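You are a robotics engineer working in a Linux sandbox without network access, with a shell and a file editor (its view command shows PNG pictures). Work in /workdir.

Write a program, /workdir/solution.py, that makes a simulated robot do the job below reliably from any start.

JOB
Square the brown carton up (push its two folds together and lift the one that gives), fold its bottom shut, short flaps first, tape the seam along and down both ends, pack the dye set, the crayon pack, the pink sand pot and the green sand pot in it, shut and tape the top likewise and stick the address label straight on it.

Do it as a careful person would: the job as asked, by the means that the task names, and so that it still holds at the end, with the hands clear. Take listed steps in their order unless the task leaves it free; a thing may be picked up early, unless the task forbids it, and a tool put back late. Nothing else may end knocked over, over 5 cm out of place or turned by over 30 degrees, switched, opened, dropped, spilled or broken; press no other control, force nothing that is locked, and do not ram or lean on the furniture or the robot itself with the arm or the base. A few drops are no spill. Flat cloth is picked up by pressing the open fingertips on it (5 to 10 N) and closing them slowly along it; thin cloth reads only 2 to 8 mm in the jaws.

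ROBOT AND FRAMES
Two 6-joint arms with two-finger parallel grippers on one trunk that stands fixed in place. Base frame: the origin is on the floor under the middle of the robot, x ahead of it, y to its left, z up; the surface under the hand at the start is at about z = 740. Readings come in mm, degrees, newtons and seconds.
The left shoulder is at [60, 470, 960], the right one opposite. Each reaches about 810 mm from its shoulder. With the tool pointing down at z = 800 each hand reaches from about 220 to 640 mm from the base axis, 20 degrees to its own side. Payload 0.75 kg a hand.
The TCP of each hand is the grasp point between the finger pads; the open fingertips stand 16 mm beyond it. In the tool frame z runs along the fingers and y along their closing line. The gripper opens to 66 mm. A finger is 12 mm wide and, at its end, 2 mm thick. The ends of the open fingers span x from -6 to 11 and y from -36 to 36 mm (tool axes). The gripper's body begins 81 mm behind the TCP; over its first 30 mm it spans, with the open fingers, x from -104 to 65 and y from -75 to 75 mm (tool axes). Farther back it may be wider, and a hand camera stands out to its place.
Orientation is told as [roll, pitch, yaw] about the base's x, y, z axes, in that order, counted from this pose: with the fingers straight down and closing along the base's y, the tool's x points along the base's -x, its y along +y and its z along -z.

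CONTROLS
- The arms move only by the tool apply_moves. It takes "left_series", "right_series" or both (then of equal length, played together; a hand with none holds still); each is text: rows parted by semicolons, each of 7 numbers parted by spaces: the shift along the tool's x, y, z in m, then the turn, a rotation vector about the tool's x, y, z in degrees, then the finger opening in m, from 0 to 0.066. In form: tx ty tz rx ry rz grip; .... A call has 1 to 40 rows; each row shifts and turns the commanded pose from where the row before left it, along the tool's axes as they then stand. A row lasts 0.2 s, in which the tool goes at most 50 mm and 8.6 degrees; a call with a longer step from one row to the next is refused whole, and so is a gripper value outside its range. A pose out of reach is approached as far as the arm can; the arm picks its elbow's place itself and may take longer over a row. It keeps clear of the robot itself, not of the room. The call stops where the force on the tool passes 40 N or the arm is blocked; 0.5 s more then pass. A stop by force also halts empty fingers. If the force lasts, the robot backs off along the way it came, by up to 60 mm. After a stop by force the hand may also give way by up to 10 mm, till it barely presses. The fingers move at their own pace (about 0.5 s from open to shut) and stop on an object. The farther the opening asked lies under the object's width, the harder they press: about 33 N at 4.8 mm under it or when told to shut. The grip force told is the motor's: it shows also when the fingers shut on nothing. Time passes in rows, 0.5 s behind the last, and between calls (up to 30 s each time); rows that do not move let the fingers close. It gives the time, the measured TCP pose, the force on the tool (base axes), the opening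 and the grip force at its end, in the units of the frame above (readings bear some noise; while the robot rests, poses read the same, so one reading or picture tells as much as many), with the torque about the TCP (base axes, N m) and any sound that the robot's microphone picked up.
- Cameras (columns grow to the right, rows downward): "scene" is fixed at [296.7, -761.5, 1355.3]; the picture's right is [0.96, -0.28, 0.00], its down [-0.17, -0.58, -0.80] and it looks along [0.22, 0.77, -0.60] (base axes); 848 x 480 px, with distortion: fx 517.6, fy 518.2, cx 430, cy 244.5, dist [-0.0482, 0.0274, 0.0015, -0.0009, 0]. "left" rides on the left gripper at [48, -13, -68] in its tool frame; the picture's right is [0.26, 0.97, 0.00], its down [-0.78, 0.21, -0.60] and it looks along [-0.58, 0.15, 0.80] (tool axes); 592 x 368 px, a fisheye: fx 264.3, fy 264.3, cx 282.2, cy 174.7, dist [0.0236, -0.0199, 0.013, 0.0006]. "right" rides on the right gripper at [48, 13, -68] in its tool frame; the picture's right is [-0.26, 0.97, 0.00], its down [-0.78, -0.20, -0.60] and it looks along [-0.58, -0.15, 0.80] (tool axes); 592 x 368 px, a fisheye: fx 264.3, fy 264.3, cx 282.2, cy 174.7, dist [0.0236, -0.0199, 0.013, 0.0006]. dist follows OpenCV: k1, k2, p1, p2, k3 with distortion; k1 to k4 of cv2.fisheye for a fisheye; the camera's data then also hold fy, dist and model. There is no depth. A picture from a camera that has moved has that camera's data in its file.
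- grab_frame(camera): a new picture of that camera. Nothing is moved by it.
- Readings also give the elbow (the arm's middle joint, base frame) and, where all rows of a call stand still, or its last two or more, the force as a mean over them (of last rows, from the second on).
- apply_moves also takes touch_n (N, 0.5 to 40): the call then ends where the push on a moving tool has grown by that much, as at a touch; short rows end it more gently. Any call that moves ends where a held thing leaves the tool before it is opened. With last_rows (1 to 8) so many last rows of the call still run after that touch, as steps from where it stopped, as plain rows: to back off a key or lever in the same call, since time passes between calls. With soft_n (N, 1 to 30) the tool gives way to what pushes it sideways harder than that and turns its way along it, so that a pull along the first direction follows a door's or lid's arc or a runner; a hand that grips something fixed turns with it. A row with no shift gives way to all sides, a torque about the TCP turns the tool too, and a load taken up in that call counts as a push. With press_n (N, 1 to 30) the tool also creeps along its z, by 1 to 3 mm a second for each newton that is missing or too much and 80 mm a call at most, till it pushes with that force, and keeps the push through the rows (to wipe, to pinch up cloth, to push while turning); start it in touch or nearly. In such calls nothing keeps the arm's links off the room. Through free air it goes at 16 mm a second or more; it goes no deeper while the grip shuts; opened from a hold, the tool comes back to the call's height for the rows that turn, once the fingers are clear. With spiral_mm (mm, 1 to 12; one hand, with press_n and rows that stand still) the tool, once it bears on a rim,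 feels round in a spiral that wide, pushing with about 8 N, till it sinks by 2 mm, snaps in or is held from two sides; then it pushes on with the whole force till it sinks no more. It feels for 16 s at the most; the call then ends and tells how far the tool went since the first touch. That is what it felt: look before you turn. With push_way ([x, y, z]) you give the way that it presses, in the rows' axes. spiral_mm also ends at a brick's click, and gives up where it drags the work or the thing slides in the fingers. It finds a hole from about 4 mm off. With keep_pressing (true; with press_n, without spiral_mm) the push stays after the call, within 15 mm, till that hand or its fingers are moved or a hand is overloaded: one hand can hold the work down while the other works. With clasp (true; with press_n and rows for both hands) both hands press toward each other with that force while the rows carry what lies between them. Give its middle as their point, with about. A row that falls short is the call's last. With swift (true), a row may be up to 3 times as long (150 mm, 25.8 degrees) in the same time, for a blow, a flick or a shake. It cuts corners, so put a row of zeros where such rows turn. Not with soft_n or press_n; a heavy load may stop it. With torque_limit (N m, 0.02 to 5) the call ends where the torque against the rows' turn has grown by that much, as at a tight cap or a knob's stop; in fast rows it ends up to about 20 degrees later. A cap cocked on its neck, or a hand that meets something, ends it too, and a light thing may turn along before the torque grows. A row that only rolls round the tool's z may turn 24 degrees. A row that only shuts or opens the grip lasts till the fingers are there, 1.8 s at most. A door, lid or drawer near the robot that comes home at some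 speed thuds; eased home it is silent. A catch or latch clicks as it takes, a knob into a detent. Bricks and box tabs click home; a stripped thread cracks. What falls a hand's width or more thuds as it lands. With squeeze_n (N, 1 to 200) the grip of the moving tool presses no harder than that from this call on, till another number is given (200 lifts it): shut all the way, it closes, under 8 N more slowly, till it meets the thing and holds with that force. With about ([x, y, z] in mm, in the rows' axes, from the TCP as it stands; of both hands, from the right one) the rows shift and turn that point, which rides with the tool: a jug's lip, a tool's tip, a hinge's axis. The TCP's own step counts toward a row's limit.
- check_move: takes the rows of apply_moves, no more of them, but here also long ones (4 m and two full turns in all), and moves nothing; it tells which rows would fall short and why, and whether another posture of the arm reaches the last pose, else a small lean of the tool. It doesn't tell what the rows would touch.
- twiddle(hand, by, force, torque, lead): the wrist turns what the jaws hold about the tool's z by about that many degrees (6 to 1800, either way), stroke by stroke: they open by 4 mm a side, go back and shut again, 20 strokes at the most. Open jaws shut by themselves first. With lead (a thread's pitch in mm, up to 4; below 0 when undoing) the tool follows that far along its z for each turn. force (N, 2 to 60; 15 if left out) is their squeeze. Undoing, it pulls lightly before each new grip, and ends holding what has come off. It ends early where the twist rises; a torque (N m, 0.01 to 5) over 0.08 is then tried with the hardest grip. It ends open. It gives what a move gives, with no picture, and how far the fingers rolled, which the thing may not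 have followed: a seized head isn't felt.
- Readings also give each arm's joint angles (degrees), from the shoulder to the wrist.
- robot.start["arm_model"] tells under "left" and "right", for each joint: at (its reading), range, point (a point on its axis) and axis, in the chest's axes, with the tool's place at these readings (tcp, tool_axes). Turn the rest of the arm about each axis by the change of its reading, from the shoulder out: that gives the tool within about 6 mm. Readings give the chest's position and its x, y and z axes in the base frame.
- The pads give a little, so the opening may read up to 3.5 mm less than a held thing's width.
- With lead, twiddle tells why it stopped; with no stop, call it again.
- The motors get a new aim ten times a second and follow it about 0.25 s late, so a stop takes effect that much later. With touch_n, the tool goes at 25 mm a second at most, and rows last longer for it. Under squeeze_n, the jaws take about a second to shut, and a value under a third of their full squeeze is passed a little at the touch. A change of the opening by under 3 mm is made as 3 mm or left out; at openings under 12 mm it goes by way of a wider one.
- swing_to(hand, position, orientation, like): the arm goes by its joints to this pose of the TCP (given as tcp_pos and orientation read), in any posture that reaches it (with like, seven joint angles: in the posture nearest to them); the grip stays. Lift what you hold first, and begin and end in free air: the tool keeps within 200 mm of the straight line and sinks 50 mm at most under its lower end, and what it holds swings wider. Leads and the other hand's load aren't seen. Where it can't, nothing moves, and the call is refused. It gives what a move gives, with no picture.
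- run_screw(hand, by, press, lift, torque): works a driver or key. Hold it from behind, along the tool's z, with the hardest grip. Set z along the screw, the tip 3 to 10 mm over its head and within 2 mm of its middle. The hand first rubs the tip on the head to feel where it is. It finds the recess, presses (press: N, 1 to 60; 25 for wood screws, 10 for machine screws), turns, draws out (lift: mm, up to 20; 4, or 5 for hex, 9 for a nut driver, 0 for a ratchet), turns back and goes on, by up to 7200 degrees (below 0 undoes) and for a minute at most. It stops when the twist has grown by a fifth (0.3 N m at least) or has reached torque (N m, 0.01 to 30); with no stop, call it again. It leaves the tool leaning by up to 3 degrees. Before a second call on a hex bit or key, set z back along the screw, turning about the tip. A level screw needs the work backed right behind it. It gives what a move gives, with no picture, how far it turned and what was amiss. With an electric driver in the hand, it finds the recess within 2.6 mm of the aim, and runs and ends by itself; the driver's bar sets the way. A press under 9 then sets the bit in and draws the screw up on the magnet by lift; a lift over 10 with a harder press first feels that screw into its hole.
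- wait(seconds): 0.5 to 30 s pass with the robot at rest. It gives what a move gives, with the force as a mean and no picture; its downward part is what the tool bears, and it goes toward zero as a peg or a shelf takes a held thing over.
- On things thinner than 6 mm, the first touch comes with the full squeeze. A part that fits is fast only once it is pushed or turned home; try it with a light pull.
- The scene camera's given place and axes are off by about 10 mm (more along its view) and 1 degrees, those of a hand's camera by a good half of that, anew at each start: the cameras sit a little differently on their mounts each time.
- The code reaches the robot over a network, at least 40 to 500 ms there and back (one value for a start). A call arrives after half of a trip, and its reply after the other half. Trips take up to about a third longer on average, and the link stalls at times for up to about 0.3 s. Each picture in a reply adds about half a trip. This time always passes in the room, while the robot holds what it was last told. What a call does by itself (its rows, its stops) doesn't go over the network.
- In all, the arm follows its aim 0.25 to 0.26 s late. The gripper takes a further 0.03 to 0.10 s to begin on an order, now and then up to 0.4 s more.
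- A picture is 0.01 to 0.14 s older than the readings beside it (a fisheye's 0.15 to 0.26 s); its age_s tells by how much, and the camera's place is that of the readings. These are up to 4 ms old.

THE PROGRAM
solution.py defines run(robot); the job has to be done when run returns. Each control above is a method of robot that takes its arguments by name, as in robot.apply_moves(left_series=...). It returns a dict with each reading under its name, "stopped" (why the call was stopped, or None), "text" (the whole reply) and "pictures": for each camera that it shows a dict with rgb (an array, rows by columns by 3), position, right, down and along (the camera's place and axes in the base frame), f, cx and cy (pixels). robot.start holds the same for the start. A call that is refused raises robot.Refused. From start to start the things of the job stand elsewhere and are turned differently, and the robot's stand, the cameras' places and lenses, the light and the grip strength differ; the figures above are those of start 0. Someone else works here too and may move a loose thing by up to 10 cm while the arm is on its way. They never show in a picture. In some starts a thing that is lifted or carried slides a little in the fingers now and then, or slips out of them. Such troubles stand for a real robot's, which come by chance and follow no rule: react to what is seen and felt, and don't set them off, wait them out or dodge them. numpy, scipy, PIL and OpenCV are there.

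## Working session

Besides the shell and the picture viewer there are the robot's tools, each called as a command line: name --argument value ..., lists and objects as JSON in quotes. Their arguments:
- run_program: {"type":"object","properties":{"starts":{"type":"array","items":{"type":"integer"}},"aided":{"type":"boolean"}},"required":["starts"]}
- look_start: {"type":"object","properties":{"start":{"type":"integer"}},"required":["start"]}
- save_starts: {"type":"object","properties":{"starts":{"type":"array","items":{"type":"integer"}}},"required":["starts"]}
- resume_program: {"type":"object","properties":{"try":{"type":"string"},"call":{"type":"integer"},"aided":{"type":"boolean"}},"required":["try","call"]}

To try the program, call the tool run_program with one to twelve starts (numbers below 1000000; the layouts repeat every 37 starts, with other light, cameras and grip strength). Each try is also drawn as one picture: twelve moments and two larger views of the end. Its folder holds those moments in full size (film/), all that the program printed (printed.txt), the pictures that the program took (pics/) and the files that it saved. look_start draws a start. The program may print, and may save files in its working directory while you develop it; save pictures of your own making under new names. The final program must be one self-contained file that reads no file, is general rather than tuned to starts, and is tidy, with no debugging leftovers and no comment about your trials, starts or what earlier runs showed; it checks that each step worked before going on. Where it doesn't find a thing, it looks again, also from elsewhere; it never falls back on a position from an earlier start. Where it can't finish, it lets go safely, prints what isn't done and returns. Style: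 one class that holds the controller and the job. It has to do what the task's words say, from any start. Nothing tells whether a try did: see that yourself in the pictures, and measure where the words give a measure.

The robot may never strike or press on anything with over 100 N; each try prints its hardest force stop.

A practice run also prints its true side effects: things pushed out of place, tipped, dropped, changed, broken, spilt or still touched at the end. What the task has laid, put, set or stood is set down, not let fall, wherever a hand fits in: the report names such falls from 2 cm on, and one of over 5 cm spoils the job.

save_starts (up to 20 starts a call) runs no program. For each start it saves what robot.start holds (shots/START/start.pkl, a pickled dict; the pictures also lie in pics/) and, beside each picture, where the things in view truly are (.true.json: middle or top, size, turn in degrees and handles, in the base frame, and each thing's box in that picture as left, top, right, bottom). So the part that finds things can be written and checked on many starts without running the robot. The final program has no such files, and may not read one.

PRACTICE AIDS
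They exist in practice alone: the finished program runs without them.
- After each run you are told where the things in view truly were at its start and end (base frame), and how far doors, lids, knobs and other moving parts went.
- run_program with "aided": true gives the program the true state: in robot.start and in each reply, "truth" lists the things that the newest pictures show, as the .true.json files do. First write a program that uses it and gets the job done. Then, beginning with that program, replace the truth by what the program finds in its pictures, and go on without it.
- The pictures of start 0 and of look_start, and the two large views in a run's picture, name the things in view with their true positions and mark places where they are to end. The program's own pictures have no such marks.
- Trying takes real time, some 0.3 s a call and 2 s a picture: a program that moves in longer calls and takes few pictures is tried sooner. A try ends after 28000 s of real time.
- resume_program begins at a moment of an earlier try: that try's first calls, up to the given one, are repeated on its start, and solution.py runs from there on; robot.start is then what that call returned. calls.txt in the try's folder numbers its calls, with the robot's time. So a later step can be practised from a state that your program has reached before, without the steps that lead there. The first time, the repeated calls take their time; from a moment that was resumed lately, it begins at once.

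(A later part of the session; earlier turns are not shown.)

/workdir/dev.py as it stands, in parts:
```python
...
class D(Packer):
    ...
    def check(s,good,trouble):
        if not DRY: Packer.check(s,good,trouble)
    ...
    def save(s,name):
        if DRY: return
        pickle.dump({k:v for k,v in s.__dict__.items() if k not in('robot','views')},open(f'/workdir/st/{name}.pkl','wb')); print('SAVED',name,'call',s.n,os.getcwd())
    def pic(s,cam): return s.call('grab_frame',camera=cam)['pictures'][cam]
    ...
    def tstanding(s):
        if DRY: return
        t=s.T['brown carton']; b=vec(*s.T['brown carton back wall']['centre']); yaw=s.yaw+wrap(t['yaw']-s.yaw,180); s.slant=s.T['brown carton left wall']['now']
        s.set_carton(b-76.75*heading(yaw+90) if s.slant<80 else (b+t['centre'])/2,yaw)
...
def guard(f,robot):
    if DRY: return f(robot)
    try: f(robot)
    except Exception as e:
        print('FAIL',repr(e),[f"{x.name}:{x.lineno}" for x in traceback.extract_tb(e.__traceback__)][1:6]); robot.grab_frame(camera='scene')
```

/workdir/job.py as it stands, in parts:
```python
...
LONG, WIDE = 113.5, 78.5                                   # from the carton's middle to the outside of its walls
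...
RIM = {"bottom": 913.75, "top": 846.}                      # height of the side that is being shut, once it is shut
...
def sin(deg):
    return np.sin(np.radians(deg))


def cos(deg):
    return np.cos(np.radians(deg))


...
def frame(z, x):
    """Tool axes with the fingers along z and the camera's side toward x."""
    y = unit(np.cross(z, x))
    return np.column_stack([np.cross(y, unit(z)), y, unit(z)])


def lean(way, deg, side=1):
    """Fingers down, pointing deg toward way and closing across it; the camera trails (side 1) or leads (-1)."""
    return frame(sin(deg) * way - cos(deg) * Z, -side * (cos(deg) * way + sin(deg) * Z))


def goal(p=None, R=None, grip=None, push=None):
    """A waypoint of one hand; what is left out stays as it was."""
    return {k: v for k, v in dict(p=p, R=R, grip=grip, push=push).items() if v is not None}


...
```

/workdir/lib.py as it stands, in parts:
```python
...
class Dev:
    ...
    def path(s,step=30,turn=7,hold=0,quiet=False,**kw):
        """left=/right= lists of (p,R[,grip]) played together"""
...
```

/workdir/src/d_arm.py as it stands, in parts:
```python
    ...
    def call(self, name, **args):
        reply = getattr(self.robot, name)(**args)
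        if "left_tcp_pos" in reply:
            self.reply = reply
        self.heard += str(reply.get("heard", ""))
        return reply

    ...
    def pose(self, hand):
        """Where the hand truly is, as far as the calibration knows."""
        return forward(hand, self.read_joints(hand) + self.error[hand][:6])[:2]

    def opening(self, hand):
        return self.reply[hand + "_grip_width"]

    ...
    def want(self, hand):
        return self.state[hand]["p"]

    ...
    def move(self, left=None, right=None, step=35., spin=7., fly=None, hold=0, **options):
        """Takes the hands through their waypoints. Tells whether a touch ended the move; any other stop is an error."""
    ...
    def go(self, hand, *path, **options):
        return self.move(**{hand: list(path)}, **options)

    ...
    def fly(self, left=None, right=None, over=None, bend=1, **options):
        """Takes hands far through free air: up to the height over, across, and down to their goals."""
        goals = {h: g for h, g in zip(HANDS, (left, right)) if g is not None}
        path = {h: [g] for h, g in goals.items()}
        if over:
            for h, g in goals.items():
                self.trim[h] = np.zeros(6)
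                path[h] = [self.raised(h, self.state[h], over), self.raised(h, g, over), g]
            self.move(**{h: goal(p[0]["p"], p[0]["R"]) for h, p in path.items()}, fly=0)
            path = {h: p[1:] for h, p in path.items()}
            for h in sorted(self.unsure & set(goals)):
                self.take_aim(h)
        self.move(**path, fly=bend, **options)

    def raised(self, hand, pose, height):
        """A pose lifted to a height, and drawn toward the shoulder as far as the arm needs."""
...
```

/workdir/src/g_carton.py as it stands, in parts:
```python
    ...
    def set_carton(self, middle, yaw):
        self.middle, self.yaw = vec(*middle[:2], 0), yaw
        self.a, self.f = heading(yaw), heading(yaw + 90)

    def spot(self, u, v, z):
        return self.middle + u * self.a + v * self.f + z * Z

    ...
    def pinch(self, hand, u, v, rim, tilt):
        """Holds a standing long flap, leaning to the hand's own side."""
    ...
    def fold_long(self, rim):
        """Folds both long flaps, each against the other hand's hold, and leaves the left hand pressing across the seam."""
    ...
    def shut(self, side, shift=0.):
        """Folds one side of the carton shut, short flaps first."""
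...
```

```bash
cd /workdir; cat src/g_carton.py src/j_job.py; cat dev.py; cat solution.py; cat build.sh
```

```text
    # ------------------------------------------------------------------ the carton

    def set_carton(self, middle, yaw):
        self.middle, self.yaw = vec(*middle[:2], 0), yaw
        self.a, self.f = heading(yaw), heading(yaw + 90)

    def spot(self, u, v, z):
        return self.middle + u * self.a + v * self.f + z * Z

    def square_up(self):
        """Pushes the two folds together, lifts the right one and holds the walls upright till their creases have set."""
        a, near, far = self.a, self.spot(-110, 0, TABLE), self.spot(260, 0, TABLE)
        self.fly(goal(near - 10 * a + 55 * Z, lean(a, 30), 66), goal(far + 12 * a + 55 * Z, lean(-a, 42), 66), over=880)
        self.move(goal(near - 8 * a + 16 * Z), goal(far + 10 * a + 18 * Z), step=12)
        self.settle(*HANDS, tolerance=2.5)
        self.move(goal(near - 7 * a + Z), goal(far + 9 * a + 2 * Z), step=4)
        near[2], far[2] = self.pose("left")[0][2], self.pose("right")[0][2]
        self.check(max(near[2], far[2]) < TABLE + 9, "the fingers aren't on the table beside the folds")
        self.state["right"]["way"] = np.zeros(6)
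        self.move([goal(near - 4 * a, push=-10 * Z), goal(push=8 * a - 10 * Z), goal(push=14 * a - 10 * Z)],
                  [goal(far + Z / 2), goal(push=-10 * a), goal(push=-20 * a)], step=4)

        def fold(angle, **more):
            return goal(far + 150 * ((cos(angle) - 1) * a + sin(angle) * Z) - 3 * a - 7 * Z, **more)

        self.go("right", fold(12), step=4)
        self.move([goal(push=12 * a - 10 * Z), goal(push=8 * a - 8 * Z)], [fold(20, push=-13 * a), fold(30, push=-8 * a)], step=8)
        self.move(goal(push=6 * a - 3 * Z), [fold(40, push=-6 * a - 2 * Z), fold(50, push=-5 * a - 2 * Z)], step=10)
        self.go("left", goal(near + 2 * a + 11 * Z, lean(a, 52), push=4 * a), spin=4)
        self.move(goal(near - 6 * a + 11 * Z), [fold(t) for t in np.linspace(58, 95, 5)], step=12)
        self.call("wait", seconds=10)
        self.go("right", *[fold(t, push=O) for t in np.linspace(87, 30, 6)], goal(fold(30)["p"] + 30 * a), step=15)
        self.move([goal(near - 20 * a + 40 * Z), goal(near - 50 * a + 200 * Z, lean(a, 30))],
                  [goal(), goal(fold(30)["p"] + 50 * a + 150 * Z)])

    def stand_up(self, middle, yaw):
        """Takes the open carton by its back bottom flap and stands it, bottom up, with its back wall where that will stay."""
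        a, f, height = self.a, self.f, 5 + 150 * sin(self.slant)
        edge = self.spot(150 * cos(self.slant) - 50, -124, TABLE + height)

        def pitched(deg, swing=0):
            return turn(swing * Z) @ frame(cos(deg) * f - sin(deg) * Z, a) @ turn(-26 * Y)

        self.fly(right=goal(edge + 7 * f + 80 * Z, pitched(35), 66), over=edge[2] + 110)
        self.go("right", goal(edge + 7 * f + 14 * Z), goal(edge + 28 * f), step=14)
        start = edge + 34 * f + 26 * Z
        self.go("right", goal(start, grip=0), step=8, hold=2)
        self.check(1 < self.opening("right") < 8, "the flap of the open carton isn't in the fingers")
        swing = yaw - self.yaw
        self.set_carton(middle, yaw)
        end, path = self.spot(-50, WIDE - 2, 0), []
        for t in np.linspace(.13, 1, 6):
            tip = 90 * t ** .7
            p = start + (end - start) * t
            p[2] = TABLE + 222 * sin(tip) + (start[2] - TABLE) * cos(tip) + 4
            path.append(goal(p, pitched(35 + 55 * t, swing * t)))
        self.go("right", *path, goal(end + 960 * Z), step=15, spin=4)
        self.go("right", goal(grip=40), hold=1)
        self.go("right", goal(self.spot(10, WIDE - 2, 1018), lean(-self.a, 38)))

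    def pinch(self, hand, u, v, rim, tilt):
        """Holds a standing long flap, leaning to the hand's own side."""
        R = lean(self.a if hand == "left" else -self.a, tilt)
        p = self.spot(u, v * (WIDE - 2), rim + 45)
        self.fly(**{hand: goal(p + 60 * Z, R, 56)}, over=rim + 105)
        self.go(hand, goal(p), step=20)
        self.go(hand, goal(grip=0), hold=1)
        self.check(1 < self.opening(hand) < 8, "a long flap isn't in the fingers")

    def unpinch(self, hand):
        self.go(hand, goal(grip=40, push=O), hold=1)
        self.go(hand, goal(self.want(hand) + 55 * Z))

    def fold_short(self, hand, rim, shift=0.):
        """Folds the short flap on the hand's side well past level and holds it there till its crease has set.

        With shift, the other hand first carries the slanting walls that far against the fingers, which squares them.
        """
        out = -self.a if hand == "left" else self.a
        self.set_carton(self.middle + shift * out, self.yaw)
        hinge = self.spot(0, 28, rim - 6) + 110 * out
        R = frame(sin(10) * self.f - sin(10) * out - Z, -self.f)

        def on_flap(angle, along=48, off=6):
            return goal(hinge + along * (cos(angle) * Z - sin(angle) * out) + off * (sin(angle) * Z + cos(angle) * out))

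        off = max(32, 32 + 60 * cos(self.slant) / sin(self.slant) - shift)
        self.fly(**{hand: goal(on_flap(0, 105, off)["p"], R, 0)}, over=rim + 105)
        self.go(hand, on_flap(0, 58, off), step=20)
        if shift:
            self.move(on_flap(0, 58, 8), goal(self.want("right") + shift * out), step=8)
        self.go(hand, on_flap(0, 58, 8), on_flap(25, 56), on_flap(55, 52), on_flap(85), on_flap(115), on_flap(142), step=8)
        self.call("wait", seconds=8)
        self.check(self.pose(hand)[0][2] < rim - 22, "a short flap doesn't fold")
        self.go(hand, on_flap(100), on_flap(60, 50, 15), on_flap(20, 110), step=20)

    def fold_long(self, rim):
        """Folds both long flaps, each against the other hand's hold, and leaves the left hand pressing across the seam."""
        a, f = self.a, self.f
        sweep = ((0, 54, 3), (22, 50, 5), (38, 36, 3), (45, 18, 1), (46, 3, 0))
        self.pinch("right", -25, -1, rim, 38)
        self.go("right", goal(push=2 * f - 6 * Z))
        self.unpinch("left")
        back = self.spot(-80, 77, rim - 2)
        self.go("left", goal(back + 35 * f + 105 * Z, lean(a, 48), 0), goal(back + 32 * f + 55 * Z), step=20)
        self.go("left", *[goal(back - d * f + z * Z, push=-n * f - (5 - n) * Z) for d, z, n in sweep], step=8)
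        self.go("left", goal(back - 40 * f + 2 * Z, lean(a, 24)), goal(push=-18 * Z))
        self.check(self.pose("left")[0][2] < rim + 14, "the back flap doesn't fold")
        self.unpinch("right")
        front = self.spot(-25, -77, rim - 2)
        self.go("right", goal(front - 35 * f + 98 * Z, grip=0), goal(front - 30 * f + 55 * Z), step=20)
        self.move([goal(push=-18 * Z - .6 * n * f) for _, _, n in sweep],
                  [goal(front + d * f + z * Z, push=n * f - (5 - n) * Z) for d, z, n in sweep], step=8)
        self.go("right", goal(push=-10 * Z))
        self.call("wait", seconds=6)
        self.check(self.pose("right")[0][2] < rim + 14, "the front flap doesn't fold")
        self.go("right", goal(self.want("right") + 60 * Z, push=O), goal(self.spot(60, -150, rim + 150)))
        self.go("left", goal(self.want("left") + 65 * Z, push=O), step=15)
        self.hold_shut(rim)

    def hold_shut(self, rim):
        """Presses both long flaps down with the left hand's open fingers, one on each side of the seam."""
        p = self.spot(-80, 0, rim)
        self.fly(goal(p + 68 * Z, lean(self.a, 24), 66), over=rim + 60)
        self.settle("left")
        self.go("left", goal(p + 2 * Z, push=-8 * Z), goal(push=-16 * Z), step=10)
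        self.check(abs(self.pose("left")[0][2] - rim) < 12, "the long flaps aren't down")

    def shut(self, side, shift=0.):
        """Folds one side of the carton shut, short flaps first."""
        rim = RIM[side]
        self.pinch("right", 62, 1, rim, 38)
        self.fold_short("left", rim, shift)
        self.pinch("left", -70, 1, rim, 45)
        self.unpinch("right")
        self.fold_short("right", rim)
        self.fold_long(rim)

    def check(self, good, trouble):
        if not good:
            raise RuntimeError(trouble)
"""dev wrapper round job.Packer: logging, truth, states"""
import sys,os,pickle,time,traceback,subprocess
sys.path.insert(0,'/workdir')
from job import *
import job
np.set_printoptions(precision=1,suppress=True,linewidth=200)
DRY=bool(os.environ.get('DRY'))
CAL9={'left':vec(1.11,.45,-.46,-2.86,-1.78,.58,2.4,3.07,-.39,.43,-.1,-.06),'right':vec(.39,.48,-.6,-1.98,-.66,2.39,9.97,1.57,-7.78,.44,-.07,.1)}
def cloud(h,st):
    p,R,e,w=forward(h,st['q']); P=np.vstack([fingers(st['grip']),BODY])@R.T+p
    return P,np.vstack([np.linspace(p-130*R[:,2],w,4),np.linspace(w,e,10)])
class D(Packer):
    verbose=1
    def __init__(s,robot,state=None):
        if not DRY: sys.stdout=open('log.txt','w',buffering=1)
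        s.n=0; s.T={}; s.last=''
        Packer.__init__(s,robot); s.note(robot.start)
        if state: s.__dict__.update(pickle.load(open(f'/workdir/st/{state}.pkl','rb'))); s.__dict__.pop('verbose',0)
    def note(s,r):
        for t in r.get('truth',[]):
            n=t['name']
            if n=='sand pot':
                old=[k for k in s.T if k.startswith('sand pot')]; near=sorted((size(vec(*s.T[k]['centre'])-t['centre']),k) for k in old)
                n=near[0][1] if near and (near[0][0]<30 or len(old)>1) else 'sand pot %d'%len(old)
            s.T[n]=t
    def where(s):
        return next((f'{x.name}:{x.lineno}' for x in traceback.extract_stack()[::-1] if x.name not in('where','call','move','go','fly','plan','check','settle','show','raised','wrapper')),'')
    def plan(s,paths,*a,**k):
        S=Packer.plan(s,paths,*a,**k)
        if DRY:
            w=set(); n=len(next(iter(S.values())))
            for i in range(n):
                C={h:cloud(h,S[h][i] if h in S else s.state[h]) for h in HANDS}; d=lambda A,B:np.linalg.norm(A[:,None]-B[None],axis=2).min()
                g=min(d(C['left'][0],C['right'][0])-8,d(C['left'][0],C['right'][1])-40,d(C['left'][1],C['right'][0])-40,d(C['left'][1],C['right'][1])-75)
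                if g<15: w.add('HANDS NEAR %d'%(g//10*10))
                for h in S:
                    q=S[h][i]['q']; wr=forward(h,q)[3]
                    if q[2]<BENT-6: w.add(h+' STRETCHED')
                    if spare(q)<2: w.add(h+' LIMIT')
                    if abs(q[4])<10 and not (len(a)>2 and a[2] is not None): w.add(h+' SINGULAR')
                    if gap(C[h][0],[DECK])<15 or (wr[0]<212 and wr[2]<880): w.add(h+' DECK')
                    if C[h][0][20:,2].min()<745: w.add(h+' TABLE')
            if w or os.environ.get('Q'): print('  ',s.where(),n,*sorted(w),*[np.round(S[h][-1]['q']).astype(int) for h in S])
        return S
    def check(s,good,trouble):
        if not DRY: Packer.check(s,good,trouble)
    def call(s,name,**kw):
        r=Packer.call(s,name,**kw); s.n+=1; s.note(r)
        if DRY: return r
        if name=='grab_frame':
            pickle.dump((r['pictures'][kw['camera']],r.get('truth'),{k:v for k,v in s.reply.items() if k not in('pictures','truth')},{k:v for k,v in s.__dict__.items() if k in('error','things','state','middle','yaw','slant','lever','grey')},s.where()),open(f"{s.n:03d}_{kw['camera']}.pkl",'wb'))
        if name in('apply_moves','wait'):
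            if s.verbose or r['stopped']:
                print(f"[{s.n}|{s.reply['time_s']:.0f}] {s.where()}",*[s.show(h) for h in HANDS if h+'_series' in kw],(r['stopped'] or '')[:70],end=''); c=s.cartons(); print('' if c==s.last else ' | '+c); s.last=c
            x={k:r[k] for k in r if not k.startswith(('left','right','chest','stopped in')) and k not in('stopped','text','time_s','truth','pictures','stops so far')}
            if x and name!='wait': print('     ',str(x)[:160])
        return r
    def show(s,h):
        p,R=s.pose(h); i=lambda v:','.join('%.0f'%x for x in v); return f"{h[0]} {i(p)} e {i(p-s.want(h))} g{s.opening(h):.0f} F{size(s.force(h)):.0f}"
    def cartons(s):
        o=[f"{''.join(w[0] for w in k.split()[2:])}{t['now']:.0f}" for k,t in s.T.items() if k.startswith('brown carton ') and 'now' in t and abs(t['now'])>3.5 and k[13:] not in('back wall','right wall')]
        t=s.T.get('brown carton')
        if not t or 'brown carton back wall' not in s.T: return ''
        return '%.0f,%.0f,%.0f y%.0f t%.0f '%(*(vec(*t['centre'])+s.T['brown carton back wall']['centre'])/2,t['yaw'],t['tilt'])+' '.join(sorted(o))
    def save(s,name):
        if DRY: return
        pickle.dump({k:v for k,v in s.__dict__.items() if k not in('robot','views')},open(f'/workdir/st/{name}.pkl','wb')); print('SAVED',name,'call',s.n,os.getcwd())
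    def pic(s,cam): return s.call('grab_frame',camera=cam)['pictures'][cam]
    def tlying(s):
        if DRY and hasattr(s,'a'): s.slant=45; return
        t=s.T['brown carton']; s.set_carton(t['centre'],t['yaw']); s.slant=s.T.get('brown carton left wall',{}).get('now',0)
    def tstanding(s):
        if DRY: return
        t=s.T['brown carton']; b=vec(*s.T['brown carton back wall']['centre']); yaw=s.yaw+wrap(t['yaw']-s.yaw,180); s.slant=s.T['brown carton left wall']['now']
        s.set_carton(b-76.75*heading(yaw+90) if s.slant<80 else (b+t['centre'])/2,yaw)
    def gunpose(s,Rtg):
        from scipy.optimize import least_squares
        t=s.T['red tape gun']; G=vec(*t['centre']); hd=vec(*t['handles'][0])-G; R0=s.pose('right')[1]@Rtg
        def f(x):
            R=turn(x)@R0; return np.r_[R@vec(-93.4,-17,0)-hd,np.degrees(np.arccos(np.clip(R[2,2],-1,1)))-t['tilt'],np.hypot(*R[:2,0])*wrap(bearing(R[:,0])-t['yaw'])]
        return G,turn(least_squares(f,np.zeros(3)+.01).x)@R0
def guard(f,robot):
    if DRY: return f(robot)
    try: f(robot)
    except Exception as e:
        print('FAIL',repr(e),[f"{x.name}:{x.lineno}" for x in traceback.extract_tb(e.__traceback__)][1:6]); robot.grab_frame(camera='scene')
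import sys; sys.path.insert(0,'/workdir')
from dev import *
def job(robot):
    s=D(robot); s.error=CAL9; [s.resync(h) for h in HANDS]; s.tlying()
    M=vec(float(os.environ.get('MX',375)),-30,0); yaw=-75-(M[0]-375)*.25
    s.square_up(); s.tlying(); s.save('open'); s.check(s.slant>30,'not open')
    s.stand_up(M+120*heading(yaw),yaw); s.tstanding(); s.save('standing')
    s.shut("bottom",120); s.pic('scene'); s.save('shut')
def run(robot): guard(job,robot)
#!/bin/bash
cat /workdir/src/*.py > /workdir/job.py
```

```bash
cd /workdir; cat steps.py | head -220; cat dry.py; cat lg
```

```text
from ctl import *
def square(s,bl=30,br=42,Fc=22,Fd=15,top=95):
    C,a=s.C(); C[2]=740
    L=C-110*a; Rr=C+260*a
    RL=frame(tilt(a,bl),x=-a); RR=frame(tilt(-a,br),x=a)
    s.move(left=W(tool(L-22*a+50*Z,RL),RL,66),right=W(tool(Rr+22*a+50*Z,RR),RR,66),quiet=True)
    s.move(left=W(tool(L-22*a+25*Z,RL)),right=W(tool(Rr+22*a+25*Z,RR)),step=10,quiet=True)
    for h in H: s.touch(h,-35*Z)
    s.move(left=W(s.want['left'][0]+15*a,F=-2*Z),right=W(s.want['right'][0]-20*a,F=-2*Z),step=4,quiet=True)
    s.move(left=[W(F=-Fd*Z),W(F=-Fd*Z+(Fc-8)*a)],right=[W(),W(F=-Fc*a)],fstep=4,quiet=True)
    p0=s.want['right'][0]
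    def arc(t): t=np.radians(t); return p0+150*((np.cos(t)-1)*a+(np.sin(t)-.035)*Z)
    s.move(right=W(arc(12)),step=4,quiet=True);s.carton()
    s.move(right=[W(arc(20),F=-12*a),W(arc(30),F=-6*a)],left=W(F=-10*Z+4*a),step=8,quiet=True)
    s.move(right=[W(arc(38),F=-3*a-Z),W(arc(45))],left=W(F=-2*Z),step=10,quiet=True)
    tip=s.want['left'][0]+16*RL[:,2]; RL2=frame(tilt(a,55),x=-a)
    s.move(left=W(tool(tip+8*Z,RL2),RL2,F=0*Z),turn=4,quiet=True)
    s.move(right=[W(arc(t)) for t in np.linspace(53,top,6)],step=12,quiet=True);s.carton()
    s.call('wait',seconds=10)
    s.move(right=[W(arc(t),F=0*Z) for t in np.linspace(top-8,45,6)]+[W(arc(45)+30*a)],step=15,quiet=True)
    s.move(left=[W(s.want['left'][0]+20*Z-10*a),W(s.want['left'][0]+200*Z-40*a,RL)],right=W(s.want['right'][0]+100*Z+20*a),quiet=True);s.carton()
def ang(s,n): return s.T['brown carton '+n]['now']
def standup(s,End=V(455,-100,0)):
    C,a=s.C(); C[2]=740; b=rot(Z,-90)@a; th=np.radians(ang(s,'left wall')); zb=5+150*np.sin(th)
    E=C+(150*np.cos(th)-50)*a+124*b+zb*Z
    Rf=frame(-b,x=a); Rp=lambda g: rot(-a,g)@Rf; R=Rp(35)
    s.move(right=[W(E+130*Z+60*a,Rp(80)),W(tool(E-7*b+80*Z,R),R),W(tool(E-7*b+14*Z,R))],quiet=True)
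    s.go('right',tool(E-28*b,R),step=12); P=tool(E-34*b+26*Z,R); s.go('right',P,g=0,step=8); s.carton()
    pts=[]
    for g in np.linspace(42,90,6):
        t=(g-35)/55; p=P+(End-P)*t; gg=np.radians(90*t**.7); p[2]=740+233*np.sin(gg)+(P[2]-740)*np.cos(gg)+8; pts.append(W(p,Rp(g)))
    for k in (0,2,4): s.move(right=pts[k:k+2],step=15,turn=4); s.carton()
def geo(s):
    """standing carton: corner B (back-left), a along back wall to the right, f outward of back wall"""
    t=s.T['brown carton back wall']; a=rot(Z,s.T['brown carton']['yaw'])@X; f=rot(Z,90)@a
    c=V(*t['centre']); c[2]=0; return c-110*a-1.75*f,a,f
def box(s):
    """standing carton: centre M, a, f from the truth"""
    t=s.T['brown carton']; a=rot(Z,t['yaw'])@X; f=rot(Z,90)@a
    M=(V(*t['centre'])+V(*s.T['brown carton back wall']['centre']))/2; M[2]=0; return M,a,f
def best(s,h,p,z,x):
    """of the two tool frames with this z and +-x, the one with the smaller wrist roll"""
    c=[frame(z,x=k*x) for k in(1,-1)]
    return min(c,key=lambda R:abs(ik(h,p,R)[5]) if ik(h,p,R) is not None else 999)
def shortflaps(s,zh,top=120,hold=10):
    M,a,f=box(s); out={'left':-a,'right':a}; R={h:best(s,h,M+110*out[h]+zh*Z,tilt(-out[h],40),Z) for h in H}
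    def wp(h,ph,r,off):
        p=np.radians(ph); d=np.cos(p)*Z-np.sin(p)*out[h]; n=np.sin(p)*Z+np.cos(p)*out[h]
        return W(tool(M+110*out[h]+zh*Z+r*d+off*n,R[h]),R[h],50)
    s.move(**{h:[wp(h,0,130,50),wp(h,0,58,30)] for h in H},quiet=True)
    s.move(**{h:[wp(h,0,58,8),wp(h,15,56,8),wp(h,30,52,8)] for h in H},step=8); s.carton()
    s.move(**{h:[wp(h,50,48,8),wp(h,70,44,8),wp(h,90,40,8)] for h in H},step=8); s.carton()
    s.move(**{h:[wp(h,105,38,8),wp(h,top,38,8)] for h in H},step=8); s.carton()
    s.call('wait',seconds=hold); s.carton()
    s.move(**{h:[wp(h,90,40,8),wp(h,45,50,8),wp(h,10,110,30)] for h in H},step=20,quiet=True); s.carton()
def flapW(s,h,hinge,out,ph,r,off,R,g=None,F=None):
    p=np.radians(ph); d=np.cos(p)*Z-np.sin(p)*out; n=np.sin(p)*Z+np.cos(p)*out
    return W(tool(hinge+r*d+off*n,R),R,g,F)
def back(s):
    c=V(*s.T['brown carton back wall']['centre']); c[2]=0; a=rot(Z,s.T['brown carton']['yaw'])@X; f=rot(Z,90)@a
    return c-76.75*f,a,f
def carry(s,h,M2,yaw,lift=2):
    M,a,f=back(s); p,R=s.want[h]; Q=rot(Z,yaw-s.T['brown carton']['yaw'])
    s.move(**{h:[W(p+lift*Z),W(M2+Q@(p-M)+lift*Z,Q@R),W(M2+Q@(p-M)-1*Z)]},turn=4,step=15); s.carton()
    if os.environ.get('DRY'): s.T['brown carton']['yaw']=yaw; s.T['brown carton back wall']['centre']=M2+76.75*Q@f
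def closerest(s,zh):
    """R pinches the back flap, left short flap is set. zh = hinge of the short flaps"""
    M,a,f=back(s); RL=frame(tilt(a,45),x=-Z); tip=M+77*f-75*a+(zh+52)*Z
    s.move(left=[W(tool(tip+70*Z-20*a,RL),RL,50),W(tool(tip,RL))],step=20); s.settle('left'); s.go('left',g=0,hold=1); s.carton()
    s.go('right',g=40,hold=2,quiet=True); s.go('right',s.want['right'][0]+45*Z,rot(a,12)@s.want['right'][1],quiet=True); s.carton()
    M,a,f=back(s); hr=M+110*a+zh*Z; RR=best(s,'right',hr,tilt(-a,42),Z)
    wr=lambda ph,r=55,off=7: flapW(s,'right',hr,a,ph,r,off,RR,56)
    s.move(right=[wr(0,105,-10),wr(0,100,25),wr(0,60,25)],quiet=True)
    for ph in (10,30,50,70,90,112):
        s.move(right=wr(ph),step=8); s.carton()
    s.call('wait',seconds=10); s.carton()
    s.move(right=[wr(70),wr(30,100)],quiet=True); s.carton(); s.save('shorts')
    M,a,f=back(s); hg=M-75*f+10*a+(zh+4)*Z; RF=best(s,'right',hg,tilt(f,35),Z)
    w=lambda ph,r=50,off=7: flapW(s,'right',hg,-f,ph,r,off,RF,56)
    s.move(right=[W(s.want['right'][0]+20*Z),w(0,110,30),w(0,55,25)],quiet=True)
    for ph in (10,30,50,70,90):
        s.move(right=w(ph),step=8); s.carton()
    s.go('right',F=-6*Z); s.carton(); s.save('front')
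    s.go('left',g=66,hold=2,quiet=True)
    M,a,f=back(s); hb=M+75*f-75*a+(zh+4)*Z
    wl=lambda ph,r=48,off=5: flapW(s,'left',hb-33*f,f,ph,r,off,RL,66)
    for ph,r in ((0,52),(20,52),(40,50),(60,46),(80,42),(90,42)):
        s.move(left=wl(ph,r),step=8); s.carton()
    s.go('left',F=-10*Z); s.carton()
    s.move(right=W(s.want['right'][0]+100*Z-50*f,F=0*Z),quiet=True); s.carton()
def overbend(s,h,side,zh,k=1,hold=8):
    M,a,f=back(s); hr=M+110*side*a+zh*Z+25*k*f; RR=frame(tilt(k*f,10),x=-k*f)
    wr=lambda ph,r=45,off=6: flapW(s,h,hr,side*a,ph,r,off,RR,0)
    s.move(**{h:[wr(40,125),wr(50,55,25)]},quiet=True); s.settle(h)
    for ph in (90,115,140,165):
        s.move(**{h:wr(ph)},step=8); s.carton()
    s.call('wait',seconds=hold); s.carton()
    s.move(**{h:[wr(130),wr(100),wr(80,50,40),wr(40,125)]},step=20,quiet=True); s.carton()
def turnbox(s,zh,M2,yaw):
    M,a,f=back(s); tip=M-77*f+(zh+50)*Z; R=best(s,'right',tip,-Z,a)
    s.move(right=[W(tool(tip+70*Z,R),R,50),W(tool(tip,R))],step=20,quiet=True); s.go('right',g=0,hold=1)
    carry(s,'right',M2,yaw); s.go('right',g=50,hold=1,quiet=True); s.by('right',55*Z,quiet=True); s.carton()
def longflaps(s,zh,x=-30,skew=25):
    M,a,f=back(s); out={'left':f,'right':-f}; hg={h:M+75*out[h]+x*a+(zh+4)*Z for h in H}
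    RL={'left':frame(rot(f,skew)@tilt(-f,35) if (rot(f,skew)@tilt(-f,35))@a>0 else rot(f,-skew)@tilt(-f,35),x=-f),'right':best(s,'right',hg['right'],tilt(f,45),Z)}
    if RL['left'][2,0]>0: RL['left']=RL['left']@rot(Z,180)
    w=lambda h,ph,r=52,off=7,F=0: flapW(s,h,hg[h],out[h],ph,r,off,RL[h],60,-F*(np.cos(np.radians(ph))*out[h]+np.sin(np.radians(ph))*Z))
    s.move(**{h:[w(h,0,115,40),w(h,0,58,30)] for h in H},quiet=True)
    for ph,F in ((0,0),(10,5),(30,7),(50,7),(70,7),(88,8)):
        s.move(**{h:w(h,ph,F=F) for h in H},step=8); s.carton()
    s.call('wait',seconds=8); s.carton()
    M,a,f=back(s); RT=frame(tilt(rot(Z,-10)@a,52),x=-Z); tip=M-72*a+(zh+7)*Z
    s.move(left=[w('left',60),w('left',40,60,20),W(tool(tip+75*Z+5*f,RT),RT,66)],quiet=True); s.carton(); s.settle('left')
    s.move(left=W(tool(tip+5*Z+5*f,RT),F=-5*Z),step=10); s.carton(); s.go('left',F=-12*Z); s.carton()
    s.move(right=[W(s.want['right'][0]+30*Z,F=0*Z),W(s.want['right'][0]+100*Z-80*f)],quiet=True); s.carton()
def pickgun(s):
    R=ori([0,25,10]); s.go('right',V(420,-500,960),R,quiet=True); s.pic('right')
    t=s.T['red tape gun']; G=V(*t['centre']); u=rot(Z,t['yaw'])@X; v=np.cross(Z,u); Rg=np.column_stack([u,v,Z])
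    R=frame(tilt(u,28),y=v); P=G-40*u-17*v; P[2]=746; P=tool(P,R); s.gunhome=(P,R)
    s.Rtg=frame(tilt(u,34),y=v).T@Rg
    s.go('right',P+70*Z,R,g=50,quiet=True); s.settle('right')
    s.go('right',P,step=15); s.go('right',g=0); s.gunfix()
    s.by('right',150*Z,F=4*Z,step=15); s.gunfix()
class Gun:
    def __init__(g,s,zt=913.75):
        g.s=s; g.known=set(s.T); g.zt=zt; g.fix(); g.box()
    def box(g):
        s=g.s; g.M,g.a,g.f=box(s)
    def fix(g): g.ro,g.Rtg=g.s.gunfix(); g.s.at['right']=g.ro
    def at(g,x,z,al,y=0,**k): R=gunR(-g.a,al)@g.Rtg.T; return W(g.M+x*g.a+y*g.f+(g.zt+z)*Z-R@g.ro,R,**k)
    def rep(g,c=True):
        s,a,f=g.s,g.a,g.f; G,R=s.gunpose(); r=G+R@V(141,-50,0)-g.M-g.zt*Z
        print('   roller a,f,z',V(r@a,r@f,r[2]),'alpha %.0f'%np.degrees(np.arctan2(-R[2,0],R[:,0]@a)),'w',V(R[:,2]@a,R[:,2]@f,R[2,2])*57.3)
        if c: s.carton()
        for k in s.T:
            if k not in g.known: print('   NEW',s.T[k])
def putgun(s):
    P,R=s.gunhome; s.at['right']=np.zeros(3)
    s.move(right=[W(P+200*Z,R,F=4*Z)],step=25,turn=5,quiet=True); s.move(right=W(P+45*Z),step=20,quiet=True); s.move(right=W(P+3*Z,F=0*Z),step=8); s.go('right',g=50,hold=1,quiet=True); s.by('right',90*Z,quiet=True)
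    print(s.T['red tape gun'])
def lookend(s,tag=None):
    M,a,f=box(s); x=rot(Z,-25)@a; R=frame(-Z,x=x); p=M+185*a-60*f+880*Z
    s.move(right=[W(p+60*Z-80*f,R,66),W(p)],quiet=True); s.pic('right',tag)
def longflaps2(s,zh):
    M,a,f=box(s); zl=zh+4; oL=13*f; oR=-7*f
    RR=frame(tilt(-a,36),x=-Z); RL=frame(tilt(a,48),x=-Z); RT=frame(tilt(a,22),x=-Z)
    pr=M-77*f-45*a+(zl+45)*Z+oR; pl=M+77*f-80*a+zl*Z+oL
    s.move(right=[W(tool(pr+75*Z,RR),RR,50),W(tool(pr,RR))],left=[W(tool(pl+35*f+110*Z,RL),RL,0),W(tool(pl+35*f+55*Z,RL))],step=20,quiet=True); s.settle(); s.go('right',g=0,hold=1,quiet=True); s.go('right',F=-6*Z+2*f); s.carton()
    for d,z,F in ((0,54,3),(22,50,5),(38,36,3),(44,18,1),(44,4,0)):
        s.move(left=W(tool(pl-d*f+z*Z,RL),F=-F*f-(5-F)*Z),step=8); s.carton()
    need(s,'back bottom flap',85)
    s.move(left=[W(tool(pl-40*f+2*Z,RT),RT),W(F=-18*Z)]); s.carton(); s.move(right=W(F=0*Z,g=40),quiet=True)
    M,a,f=box(s); pr=M-77*f-45*a+zl*Z+oR
    s.move(right=[W(tool(pr+95*Z,RR)),W(tool(pr+95*Z-35*f,RR),g=0),W(tool(pr+55*Z-30*f,RR))],step=20,quiet=True)
    for d,z,F in ((0,54,3),(22,48,5),(38,36,3),(46,18,1),(48,2,0)):
        s.move(right=W(tool(pr+d*f+z*Z,RR),F=F*f-(5-F)*Z),left=W(F=-18*Z-.6*F*f),step=8); s.carton()
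    need(s,'front bottom flap',85); s.go('right',F=-10*Z,quiet=True); s.call('wait',seconds=6); s.carton()
    M,a,f=box(s); tip=M-80*a+(zl+2)*Z+oL; RT=frame(tilt(a,24),x=-Z)
    s.move(right=[W(s.want['right'][0]+55*Z,F=0*Z),W(s.want['right'][0]+100*Z-80*f+80*a)],quiet=True)
    s.move(left=[W(s.want['left'][0]+65*Z,F=0*Z),W(tool(tip+65*Z,RT),RT,g=66)],step=15,quiet=True); s.carton(); s.settle('left')
    s.move(left=W(tool(tip,RT),F=-8*Z),step=10,quiet=True); s.go('left',F=-16*Z); s.carton()
def need(s,n,v):
    if ang(s,n)<v and not os.environ.get('DRY'): s.pic('scene'); raise RuntimeError(n)
"""kinematic dry run of solution.py: python3 dry.py [start|state]"""
import sys,pickle,json,runpy,os
os.environ['DRY']='1'; sys.path.insert(0,'/workdir'); os.system('bash /workdir/build.sh')
from job import *
from lib import rpy,ori
class Mock:
    class Refused(Exception): pass
    def __init__(s,arg):
        s.shot=pickle.load(open('/workdir/shots/9/start.pkl','rb'))
        if arg.isdigit():
            s.shot=pickle.load(open(f'/workdir/shots/{arg}/start.pkl','rb')); s.start=dict(s.shot); T=[]
            for c in ('scene','left','right'): T+=json.load(open(f'/workdir/shots/{arg}/pics/000_{c}.true.json'))['things']
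            s.start['truth']=T
        else:
            d=pickle.load(open(f'/workdir/st/{arg}.pkl','rb')); s.start=d.get('r') or d['reply']; s.start['truth']=list(d['T'].values())
        s.r=dict(s.start); s.r['stopped']=None; s.r.pop('truth'); s.r.pop('heard',None)
        s.P={h:(vec(*s.r[h+'_tcp_pos']),ori(s.r[h+'_orientation'])) for h in HANDS}
        if not arg.isdigit(): s.P=dict(d.get('cmd') or d['aim'])
        s.Q={h:np.delete(vec(*s.r[h+'_joint angles']),2) for h in HANDS}
    def apply_moves(s,**kw):
        s.r=dict(s.r); n=0
        for h in HANDS:
            if h+'_series' in kw:
                p,R=s.P[h]; rows=kw[h+'_series'].split(';'); n=len(rows)
                for row in rows:
                    v=vec(*map(float,row.split())); p=p+R@v[:3]*1000; R=R@turn(v[3:6]); q=Packer.follow(None,h,p+TIP*R[:,2],R,s.Q[h])
                    if q is None: print('DRY: aim out of reach',h,p,file=sys.stderr)
                    else: s.Q[h]=q
                s.P[h]=(p,R); s.r[h+'_tcp_pos']=list(p); s.r[h+'_orientation']=list(rpy(R)); s.r[h+'_joint angles']=list(np.insert(s.Q[h],2,0))
        s.r['time_s']+=n*.2+.8; s.r['stopped']=None
        return s.r
    def swing_to(s,hand,position,orientation,like):
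        s.P[hand]=(vec(*position),ori(orientation)); return s.apply_moves(**{hand+'_series':'0 0 0 0 0 0 0'})
    def wait(s,seconds): s.r['time_s']+=seconds; return s.r
    def grab_frame(s,camera): return {'pictures':{camera:s.shot['pictures'][camera]}}
os.makedirs('/tmp/dry',exist_ok=True); os.chdir('/tmp/dry')
m=Mock(sys.argv[1] if len(sys.argv)>1 else '9'); t0=m.r['time_s']
try: runpy.run_path("/workdir/solution.py")["run"](m)
except RuntimeError as e:
    import traceback; print("FAIL",e,[f"{x.name}:{x.lineno}" for x in traceback.extract_tb(e.__traceback__)][1:5])
print('dry ok, time',m.r['time_s']-t0,file=sys.stderr)
#!/bin/bash
cat $(bash /workdir/last.sh)/log.txt
```

```bash
cd /workdir; bash lg; ls runs | tail -5; ls runs/065_start9 runs/065_start9/film; cat runs/065_start9/calls.txt | cut -c1-150
```

```text
[1|2] square_up:388 l 356,228,1033 e -0,-0,1 g66 F3 r 356,-46,1007 e 0,0,-0 g66 F6  | 433,-139,746 y-93 t0 
[4|10] square_up:388 l 442,56,795 e -1,1,0 g66 F2 r 421,-335,793 e -1,1,-2 g66 F2 
[5|11] square_up:389 l 444,53,757 e 0,-1,1 g66 F6 r 423,-333,758 e 0,1,0 g66 F4 
[6|13] square_up:391 l 444,52,744 e 1,-1,3 g66 F11 r 424,-332,745 e 1,1,3 g66 F19 
[7|15] square_up:395 l 444,52,743 e 1,2,-1 g66 F23 r 424,-324,746 e 1,-0,0 g66 F22  | 434,-135,746 y-93 t0 
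[8|18] square_up:401 r 423,-320,769 e -0,-2,1 g66 F21  | 434,-132,758 y-93 t0 lw11
[9|20] square_up:402 l 447,54,743 e 4,4,-1 g66 F14 r 426,-302,815 e 1,-2,2 g66 F10  | 435,-123,782 y-93 t1 lw30
[10|22] square_up:403 l 447,54,743 e 4,4,-1 g66 F13 r 430,-270,856 e 4,-2,4 g66 F8  | 436,-108,802 y-93 t1 lw51
[11|24] square_up:404 l 447,52,750 e 5,8,-4 g66 F8  | 436,-107,806 y-93 t3 lw53
[12|27] square_up:405 l 443,53,753 e -0,1,-2 g66 F7 r 432,-152,893 e -0,6,5 g66 F10  | 434,-48,826 y-92 t4 lw102
[13|38] square_up:406  | 435,-48,827 y-92 t5 lw104
[14|42] square_up:407 r 423,-330,813 e 0,1,0 g66 F5  | 433,-132,790 y-94 t4 lw34
[15|44] square_up:408 l 437,83,948 e -8,-13,4 g66 F3 r 422,-351,963 e 0,-0,-0 g66 F3  | 434,-128,787 y-94 t0 lw35
SAVED open call 15 /workdir/runs/065_start9
[16|45] stand_up:419 r 423,-351,963 e 1,-0,0 g66 F4 
[17|50] stand_up:419 r 316,-131,913 e -0,0,1 g66 F3 
[18|52] stand_up:420 r 338,-131,830 e 1,1,-1 g66 F5 
[19|54] stand_up:422 r 345,-132,859 e 2,1,1 g3 F4  | 430,-120,799 y-96 t21 bbf-9 lw11
[20|62] stand_up:432 r 470,-81,967 e 3,-3,7 g3 F10  | 416,-84,864 y-76 t90 lw39
[21|63] stand_up:433 r 469,-80,958 e 2,-3,-2 g40 F2  | 415,-85,864 y-76 t90 lw39
[22|64] stand_up:434 r 484,-137,1017 e 1,-2,-1 g40 F10 
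SAVED standing call 22 /workdir/runs/065_start9
[23|65] pinch:440 r 482,-137,1020 e -1,-2,1 g40 F2 
[24|67] pinch:440 r 492,-193,1019 e 1,-2,1 g56 F9 
[25|68] pinch:441 r 498,-186,986 e 7,4,28 g55 F27  | 415,-85,864 y-76 t90 lw39 rbf6
[26|70] pinch:442 r 493,-188,962 e 2,2,3 g3 F9  | 412,-90,864 y-77 t90 lw41
[27|71] fold_short:463 l 435,83,1023 e -10,-12,4 g66 F3 
[28|75] fold_short:463 l 358,104,1013 e -7,-9,1 g0 F7 
[29|77] fold_short:464 l 359,103,966 e -7,-10,1 g0 F3 
[30|80] fold_short:466 l 364,80,968 e -7,-9,2 g0 F8 r 474,-86,962 e 12,-12,3 g2 F9  | 381,-30,864 y-78 t90 lbf8 lw76
[31|85] fold_short:467 l 371,31,886 e -10,-17,13 g0 F8  | 406,-87,864 y-77 t90 lw126
[32|94] fold_short:468  | 406,-86,864 y-77 t90 lw126
[33|97] fold_short:470 l 373,42,1017 e -8,-9,4 g0 F2  | 379,-54,864 y-76 t90 lw101
[34|98] pinch:440 l 373,42,1023 e -8,-9,4 g0 F4  | 373,-34,864 y-76 t90 lw85
[35|102] pinch:440 l 422,46,1022 e -8,-9,3 g56 F9 
[36|103] pinch:441 l 421,44,965 e -9,-11,6 g56 F7  | 373,-33,864 y-76 t90 lw85
[37|105] pinch:442 l 429,50,964 e -1,-5,5 g3 F7  | 368,-29,864 y-74 t90 lbf-4 lw82
[38|106] unpinch:446 r 463,-71,961 e 1,2,2 g40 F4 
[39|107] unpinch:447 r 462,-72,1017 e 0,1,3 g40 F4 
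[40|108] fold_short:463 r 461,-73,1020 e -0,1,1 g40 F3 
[41|112] fold_short:463 r 452,-237,1015 e -0,-1,2 g0 F5 
[42|113] fold_short:464 r 453,-236,966 e 0,-0,0 g0 F3 
[43|121] fold_short:467 r 417,-89,884 e -1,10,10 g0 F13  | 388,34,864 y-72 t90 lw31
[44|129] fold_short:468 
[45|132] fold_short:470 r 419,-102,1016 e 0,-1,3 g0 F4  | 388,32,864 y-72 t90 lw31
[46|133] pinch:440 r 419,-103,1022 e 0,-1,3 g0 F3 
[47|137] pinch:440 r 291,-26,1018 e -1,0,-0 g56 F8 
[48|138] pinch:441 r 290,-28,956 e -2,-1,-2 g56 F2 
[49|140] pinch:442 r 290,-28,956 e -2,-2,-3 g0 F2 
FAIL RuntimeError("a long flap isn't in the fingers") ['job:8', 'shut:512', 'fold_long:476', 'pinch:443', 'check:46']
062_start21
062_start9
063_start9
064_start9
065_start9
runs/065_start9:
calls.txt
film
film.png
log.txt
pics
printed.txt
solution.py

runs/065_start9/film:
00_0s.png
01_15s.png
02_27s.png
03_38s.png
04_50s.png
05_67s.png
06_80s.png
07_102s.png
08_113s.png
09_121s.png
10_137s.png
11_140s.png
1 1.1 s swing_to
2 2.0 s apply_moves
3 3.1 s swing_to
4 4.0 s swing_to
5 9.7 s apply_moves
6 11.3 s apply_moves
7 13.1 s apply_moves
8 15.4 s apply_moves
9 17.6 s apply_moves
10 19.8 s apply_moves
11 21.8 s apply_moves
12 23.8 s apply_moves
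13 27.4 s apply_moves
14 38.1 s wait
15 41.7 s apply_moves
16 43.8 s apply_moves
17 44.8 s apply_moves
18 49.6 s apply_moves
19 52.0 s apply_moves
20 54.0 s apply_moves
21 61.6 s apply_moves
22 63.0 s apply_moves
23 64.4 s apply_moves
24 65.4 s apply_moves
25 66.8 s apply_moves
26 68.1 s apply_moves
27 69.7 s apply_moves
28 71.0 s apply_moves
29 75.2 s apply_moves
30 76.6 s apply_moves
31 80.4 s apply_moves
32 85.2 s apply_moves
33 94.0 s wait
34 96.6 s apply_moves
35 97.6 s apply_moves
36 101.8 s apply_moves
37 103.2 s apply_moves
38 104.6 s apply_moves
39 106.0 s apply_moves
40 107.2 s apply_moves
41 108.2 s apply_moves
42 112.0 s apply_moves
43 113.4 s apply_moves
44 120.6 s apply_moves
45 129.3 s wait
46 131.9 s apply_moves
47 132.9 s apply_moves
48 136.9 s apply_moves
49 138.4 s apply_moves
50 140.0 s apply_moves
51 140.2 s grab_frame
```

View /workdir/runs/065_start9/film.png

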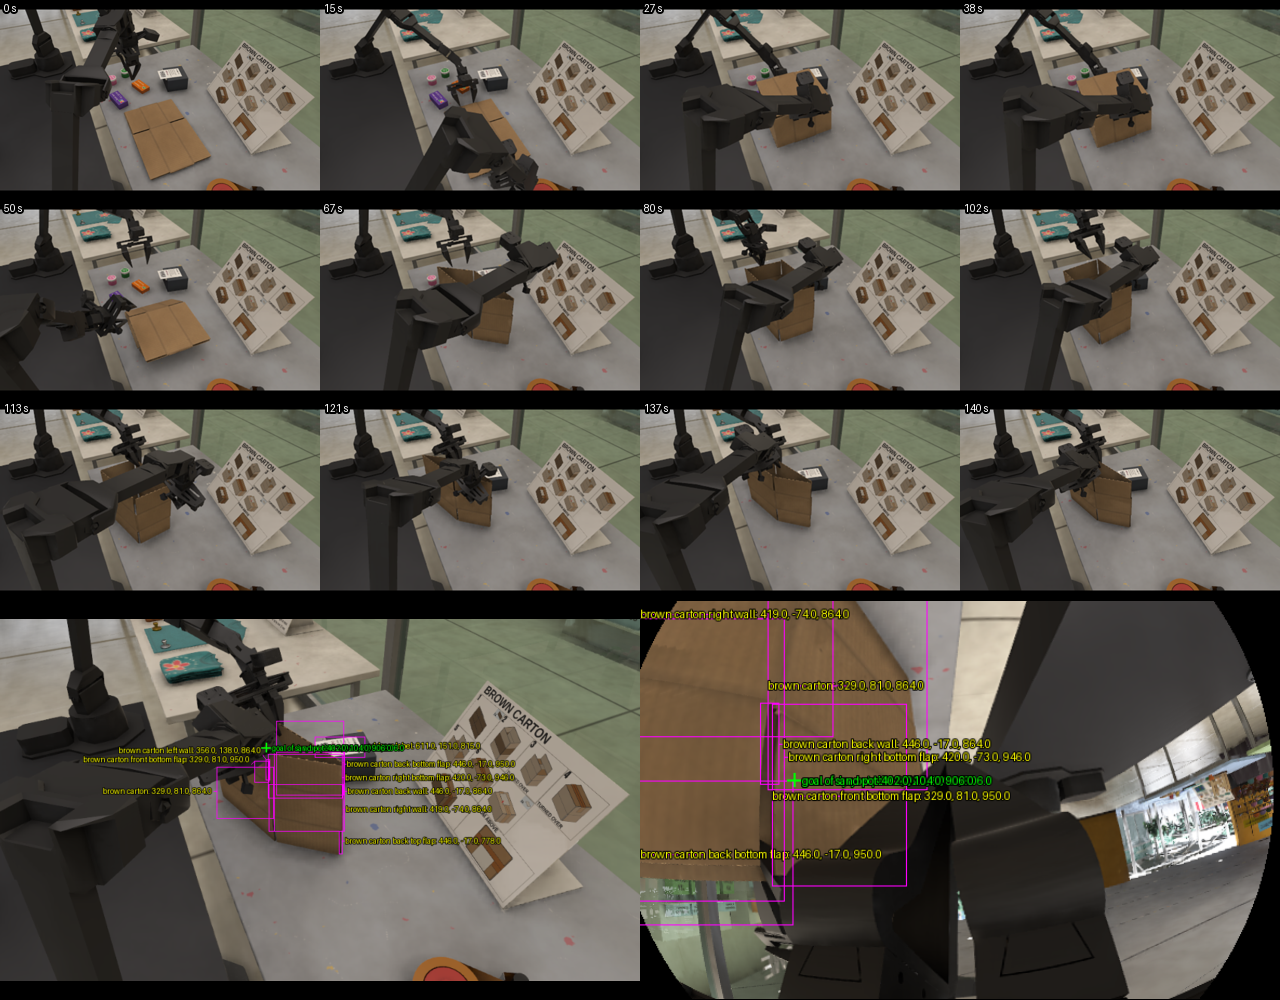

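```bash
cd /workdir; python3 - <<'E'
import re
p='src/d_arm.py'; s=open(p).read()
s=s.replace("""                path[h] = [self.raised(h, self.state[h], over), self.raised(h, g, over), g]
            self.move(**{h: goal(p[0]["p"], p[0]["R"]) for h, p in path.items()}, fly=0)""","""                path[h] = [self.raised(h, self.state[h], over), self.raised(h, g, over), g]
            self.move(**{h: goal(p[0]["p"], p[0]["R"], push=O) for h, p in path.items()}, fly=0)""")
open(p,'w').write(s)
p='src/g_carton.py'; s=open(p).read()
s=s.replace("self.move([goal(near - 20 * a + 40 * Z), goal(near","self.move([goal(near - 20 * a + 40 * Z, push=O), goal(near")
a=s.index("    def pinch("); b=s.index("    def fold_long(")
s=s[:a]+'''    def pinch(self, hand, u, v, rim, tilt, grip=50):
        """Holds a standing long flap, leaning to the hand's own side."""
        R = lean(self.a if hand == "left" else -self.a, tilt)
        p = self.spot(u, v * (WIDE - 2), rim + 45)
        self.fly(**{hand: goal(p + 60 * Z, R, grip)}, over=rim + 105)
        self.go(hand, goal(p), step=20)
        self.go(hand, goal(grip=0), hold=1)
        self.check(1 < self.opening(hand) < 8, "a long flap isn't in the fingers")

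    def unpinch(self, hand):
        self.go(hand, goal(grip=40, push=O), hold=1)
        self.go(hand, goal(self.want(hand) + 55 * Z))

    def on_flap(self, end, rim, angle, along=48, off=6):
        """A waypoint off the outside of the short flap at the left (-1) or right end, folded by an angle."""
        u, z = off * cos(angle) - along * sin(angle), along * cos(angle) + off * sin(angle)
        return goal(self.spot(end * (110 + u), 30, rim - 6 + z))

    def lock_square(self, shift):
        """Carries the slanting walls against two fingers, which square them, and folds the first flap between the long ones."""
        rim = RIM["bottom"]
        self.pinch("right", 20, 1, rim, 30, 32)
        self.set_carton(self.middle - shift * self.a, self.yaw)
        self.fly(goal(self.on_flap(-1, rim, 0, 105, 36)["p"], lean(self.a, 50), 48), over=rim + 105)
        self.go("left", self.on_flap(-1, rim, 0, 58, 30), step=20)
        self.move(self.on_flap(-1, rim, 0, 58, 10), goal(self.want("right") - shift * self.a), step=8)
        self.go("left", *[self.on_flap(-1, rim, t, 58 - t / 8) for t in (0, 25, 50, 75, 95)], step=8)
        self.call("wait", seconds=4)
        self.go("left", self.on_flap(-1, rim, 55, 52, 12), self.on_flap(-1, rim, 10, 110), step=20)
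        self.unpinch("right")

    def fold_short(self, hand, rim):
        """Folds the short flap on the hand's side well past level and holds it there till its crease has set."""
        end = -1 if hand == "left" else 1
        R = frame(sin(10) * (self.f - end * self.a) - Z, -self.f)
        self.fly(**{hand: goal(self.on_flap(end, rim, 0, 105, 32)["p"], R, 0)}, over=rim + 105)
        self.go(hand, self.on_flap(end, rim, 0, 58, 32), step=20)
        self.go(hand, *[self.on_flap(end, rim, t, max(48, 58 - t / 8)) for t in (0, 25, 55, 85, 115, 142)], step=8)
        self.call("wait", seconds=8)
        self.check(self.pose(hand)[0][2] < rim - 22, "a short flap doesn't fold")
        self.go(hand, self.on_flap(end, rim, 100), self.on_flap(end, rim, 60, 50, 15), self.on_flap(end, rim, 20, 110), step=20)

'''+s[b:]
s=s.replace('def shut(self, side, shift=0.):','def shut(self, side):').replace('self.fold_short("left", rim, shift)','self.fold_short("left", rim)')
open(p,'w').write(s)
E
cat > solution.py <<'E'
import sys; sys.path.insert(0,'/workdir')
from dev import *
def job(robot):
    s=D(robot,'standing'); s.state['left']['push']=O
    s.lock_square(120); s.tstanding(); s.save('locked')
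    s.shut("bottom"); s.pic('scene'); s.save('shut')
def run(robot): guard(job,robot)
E
python3 dry.py standing
```

```text
   fold_long:493 15 HANDS NEAR 0 HANDS NEAR 10 [ 47  22  88  15  50 -37] [ 47  24  91  42  51 -81]
   fold_long:495 1 HANDS NEAR 0 [ 47  24  91  42  51 -81]
   fold_long:498 7 HANDS NEAR 0 [ 45 -10 107  35  66 -68]dry ok, time 133.20000000000005
```

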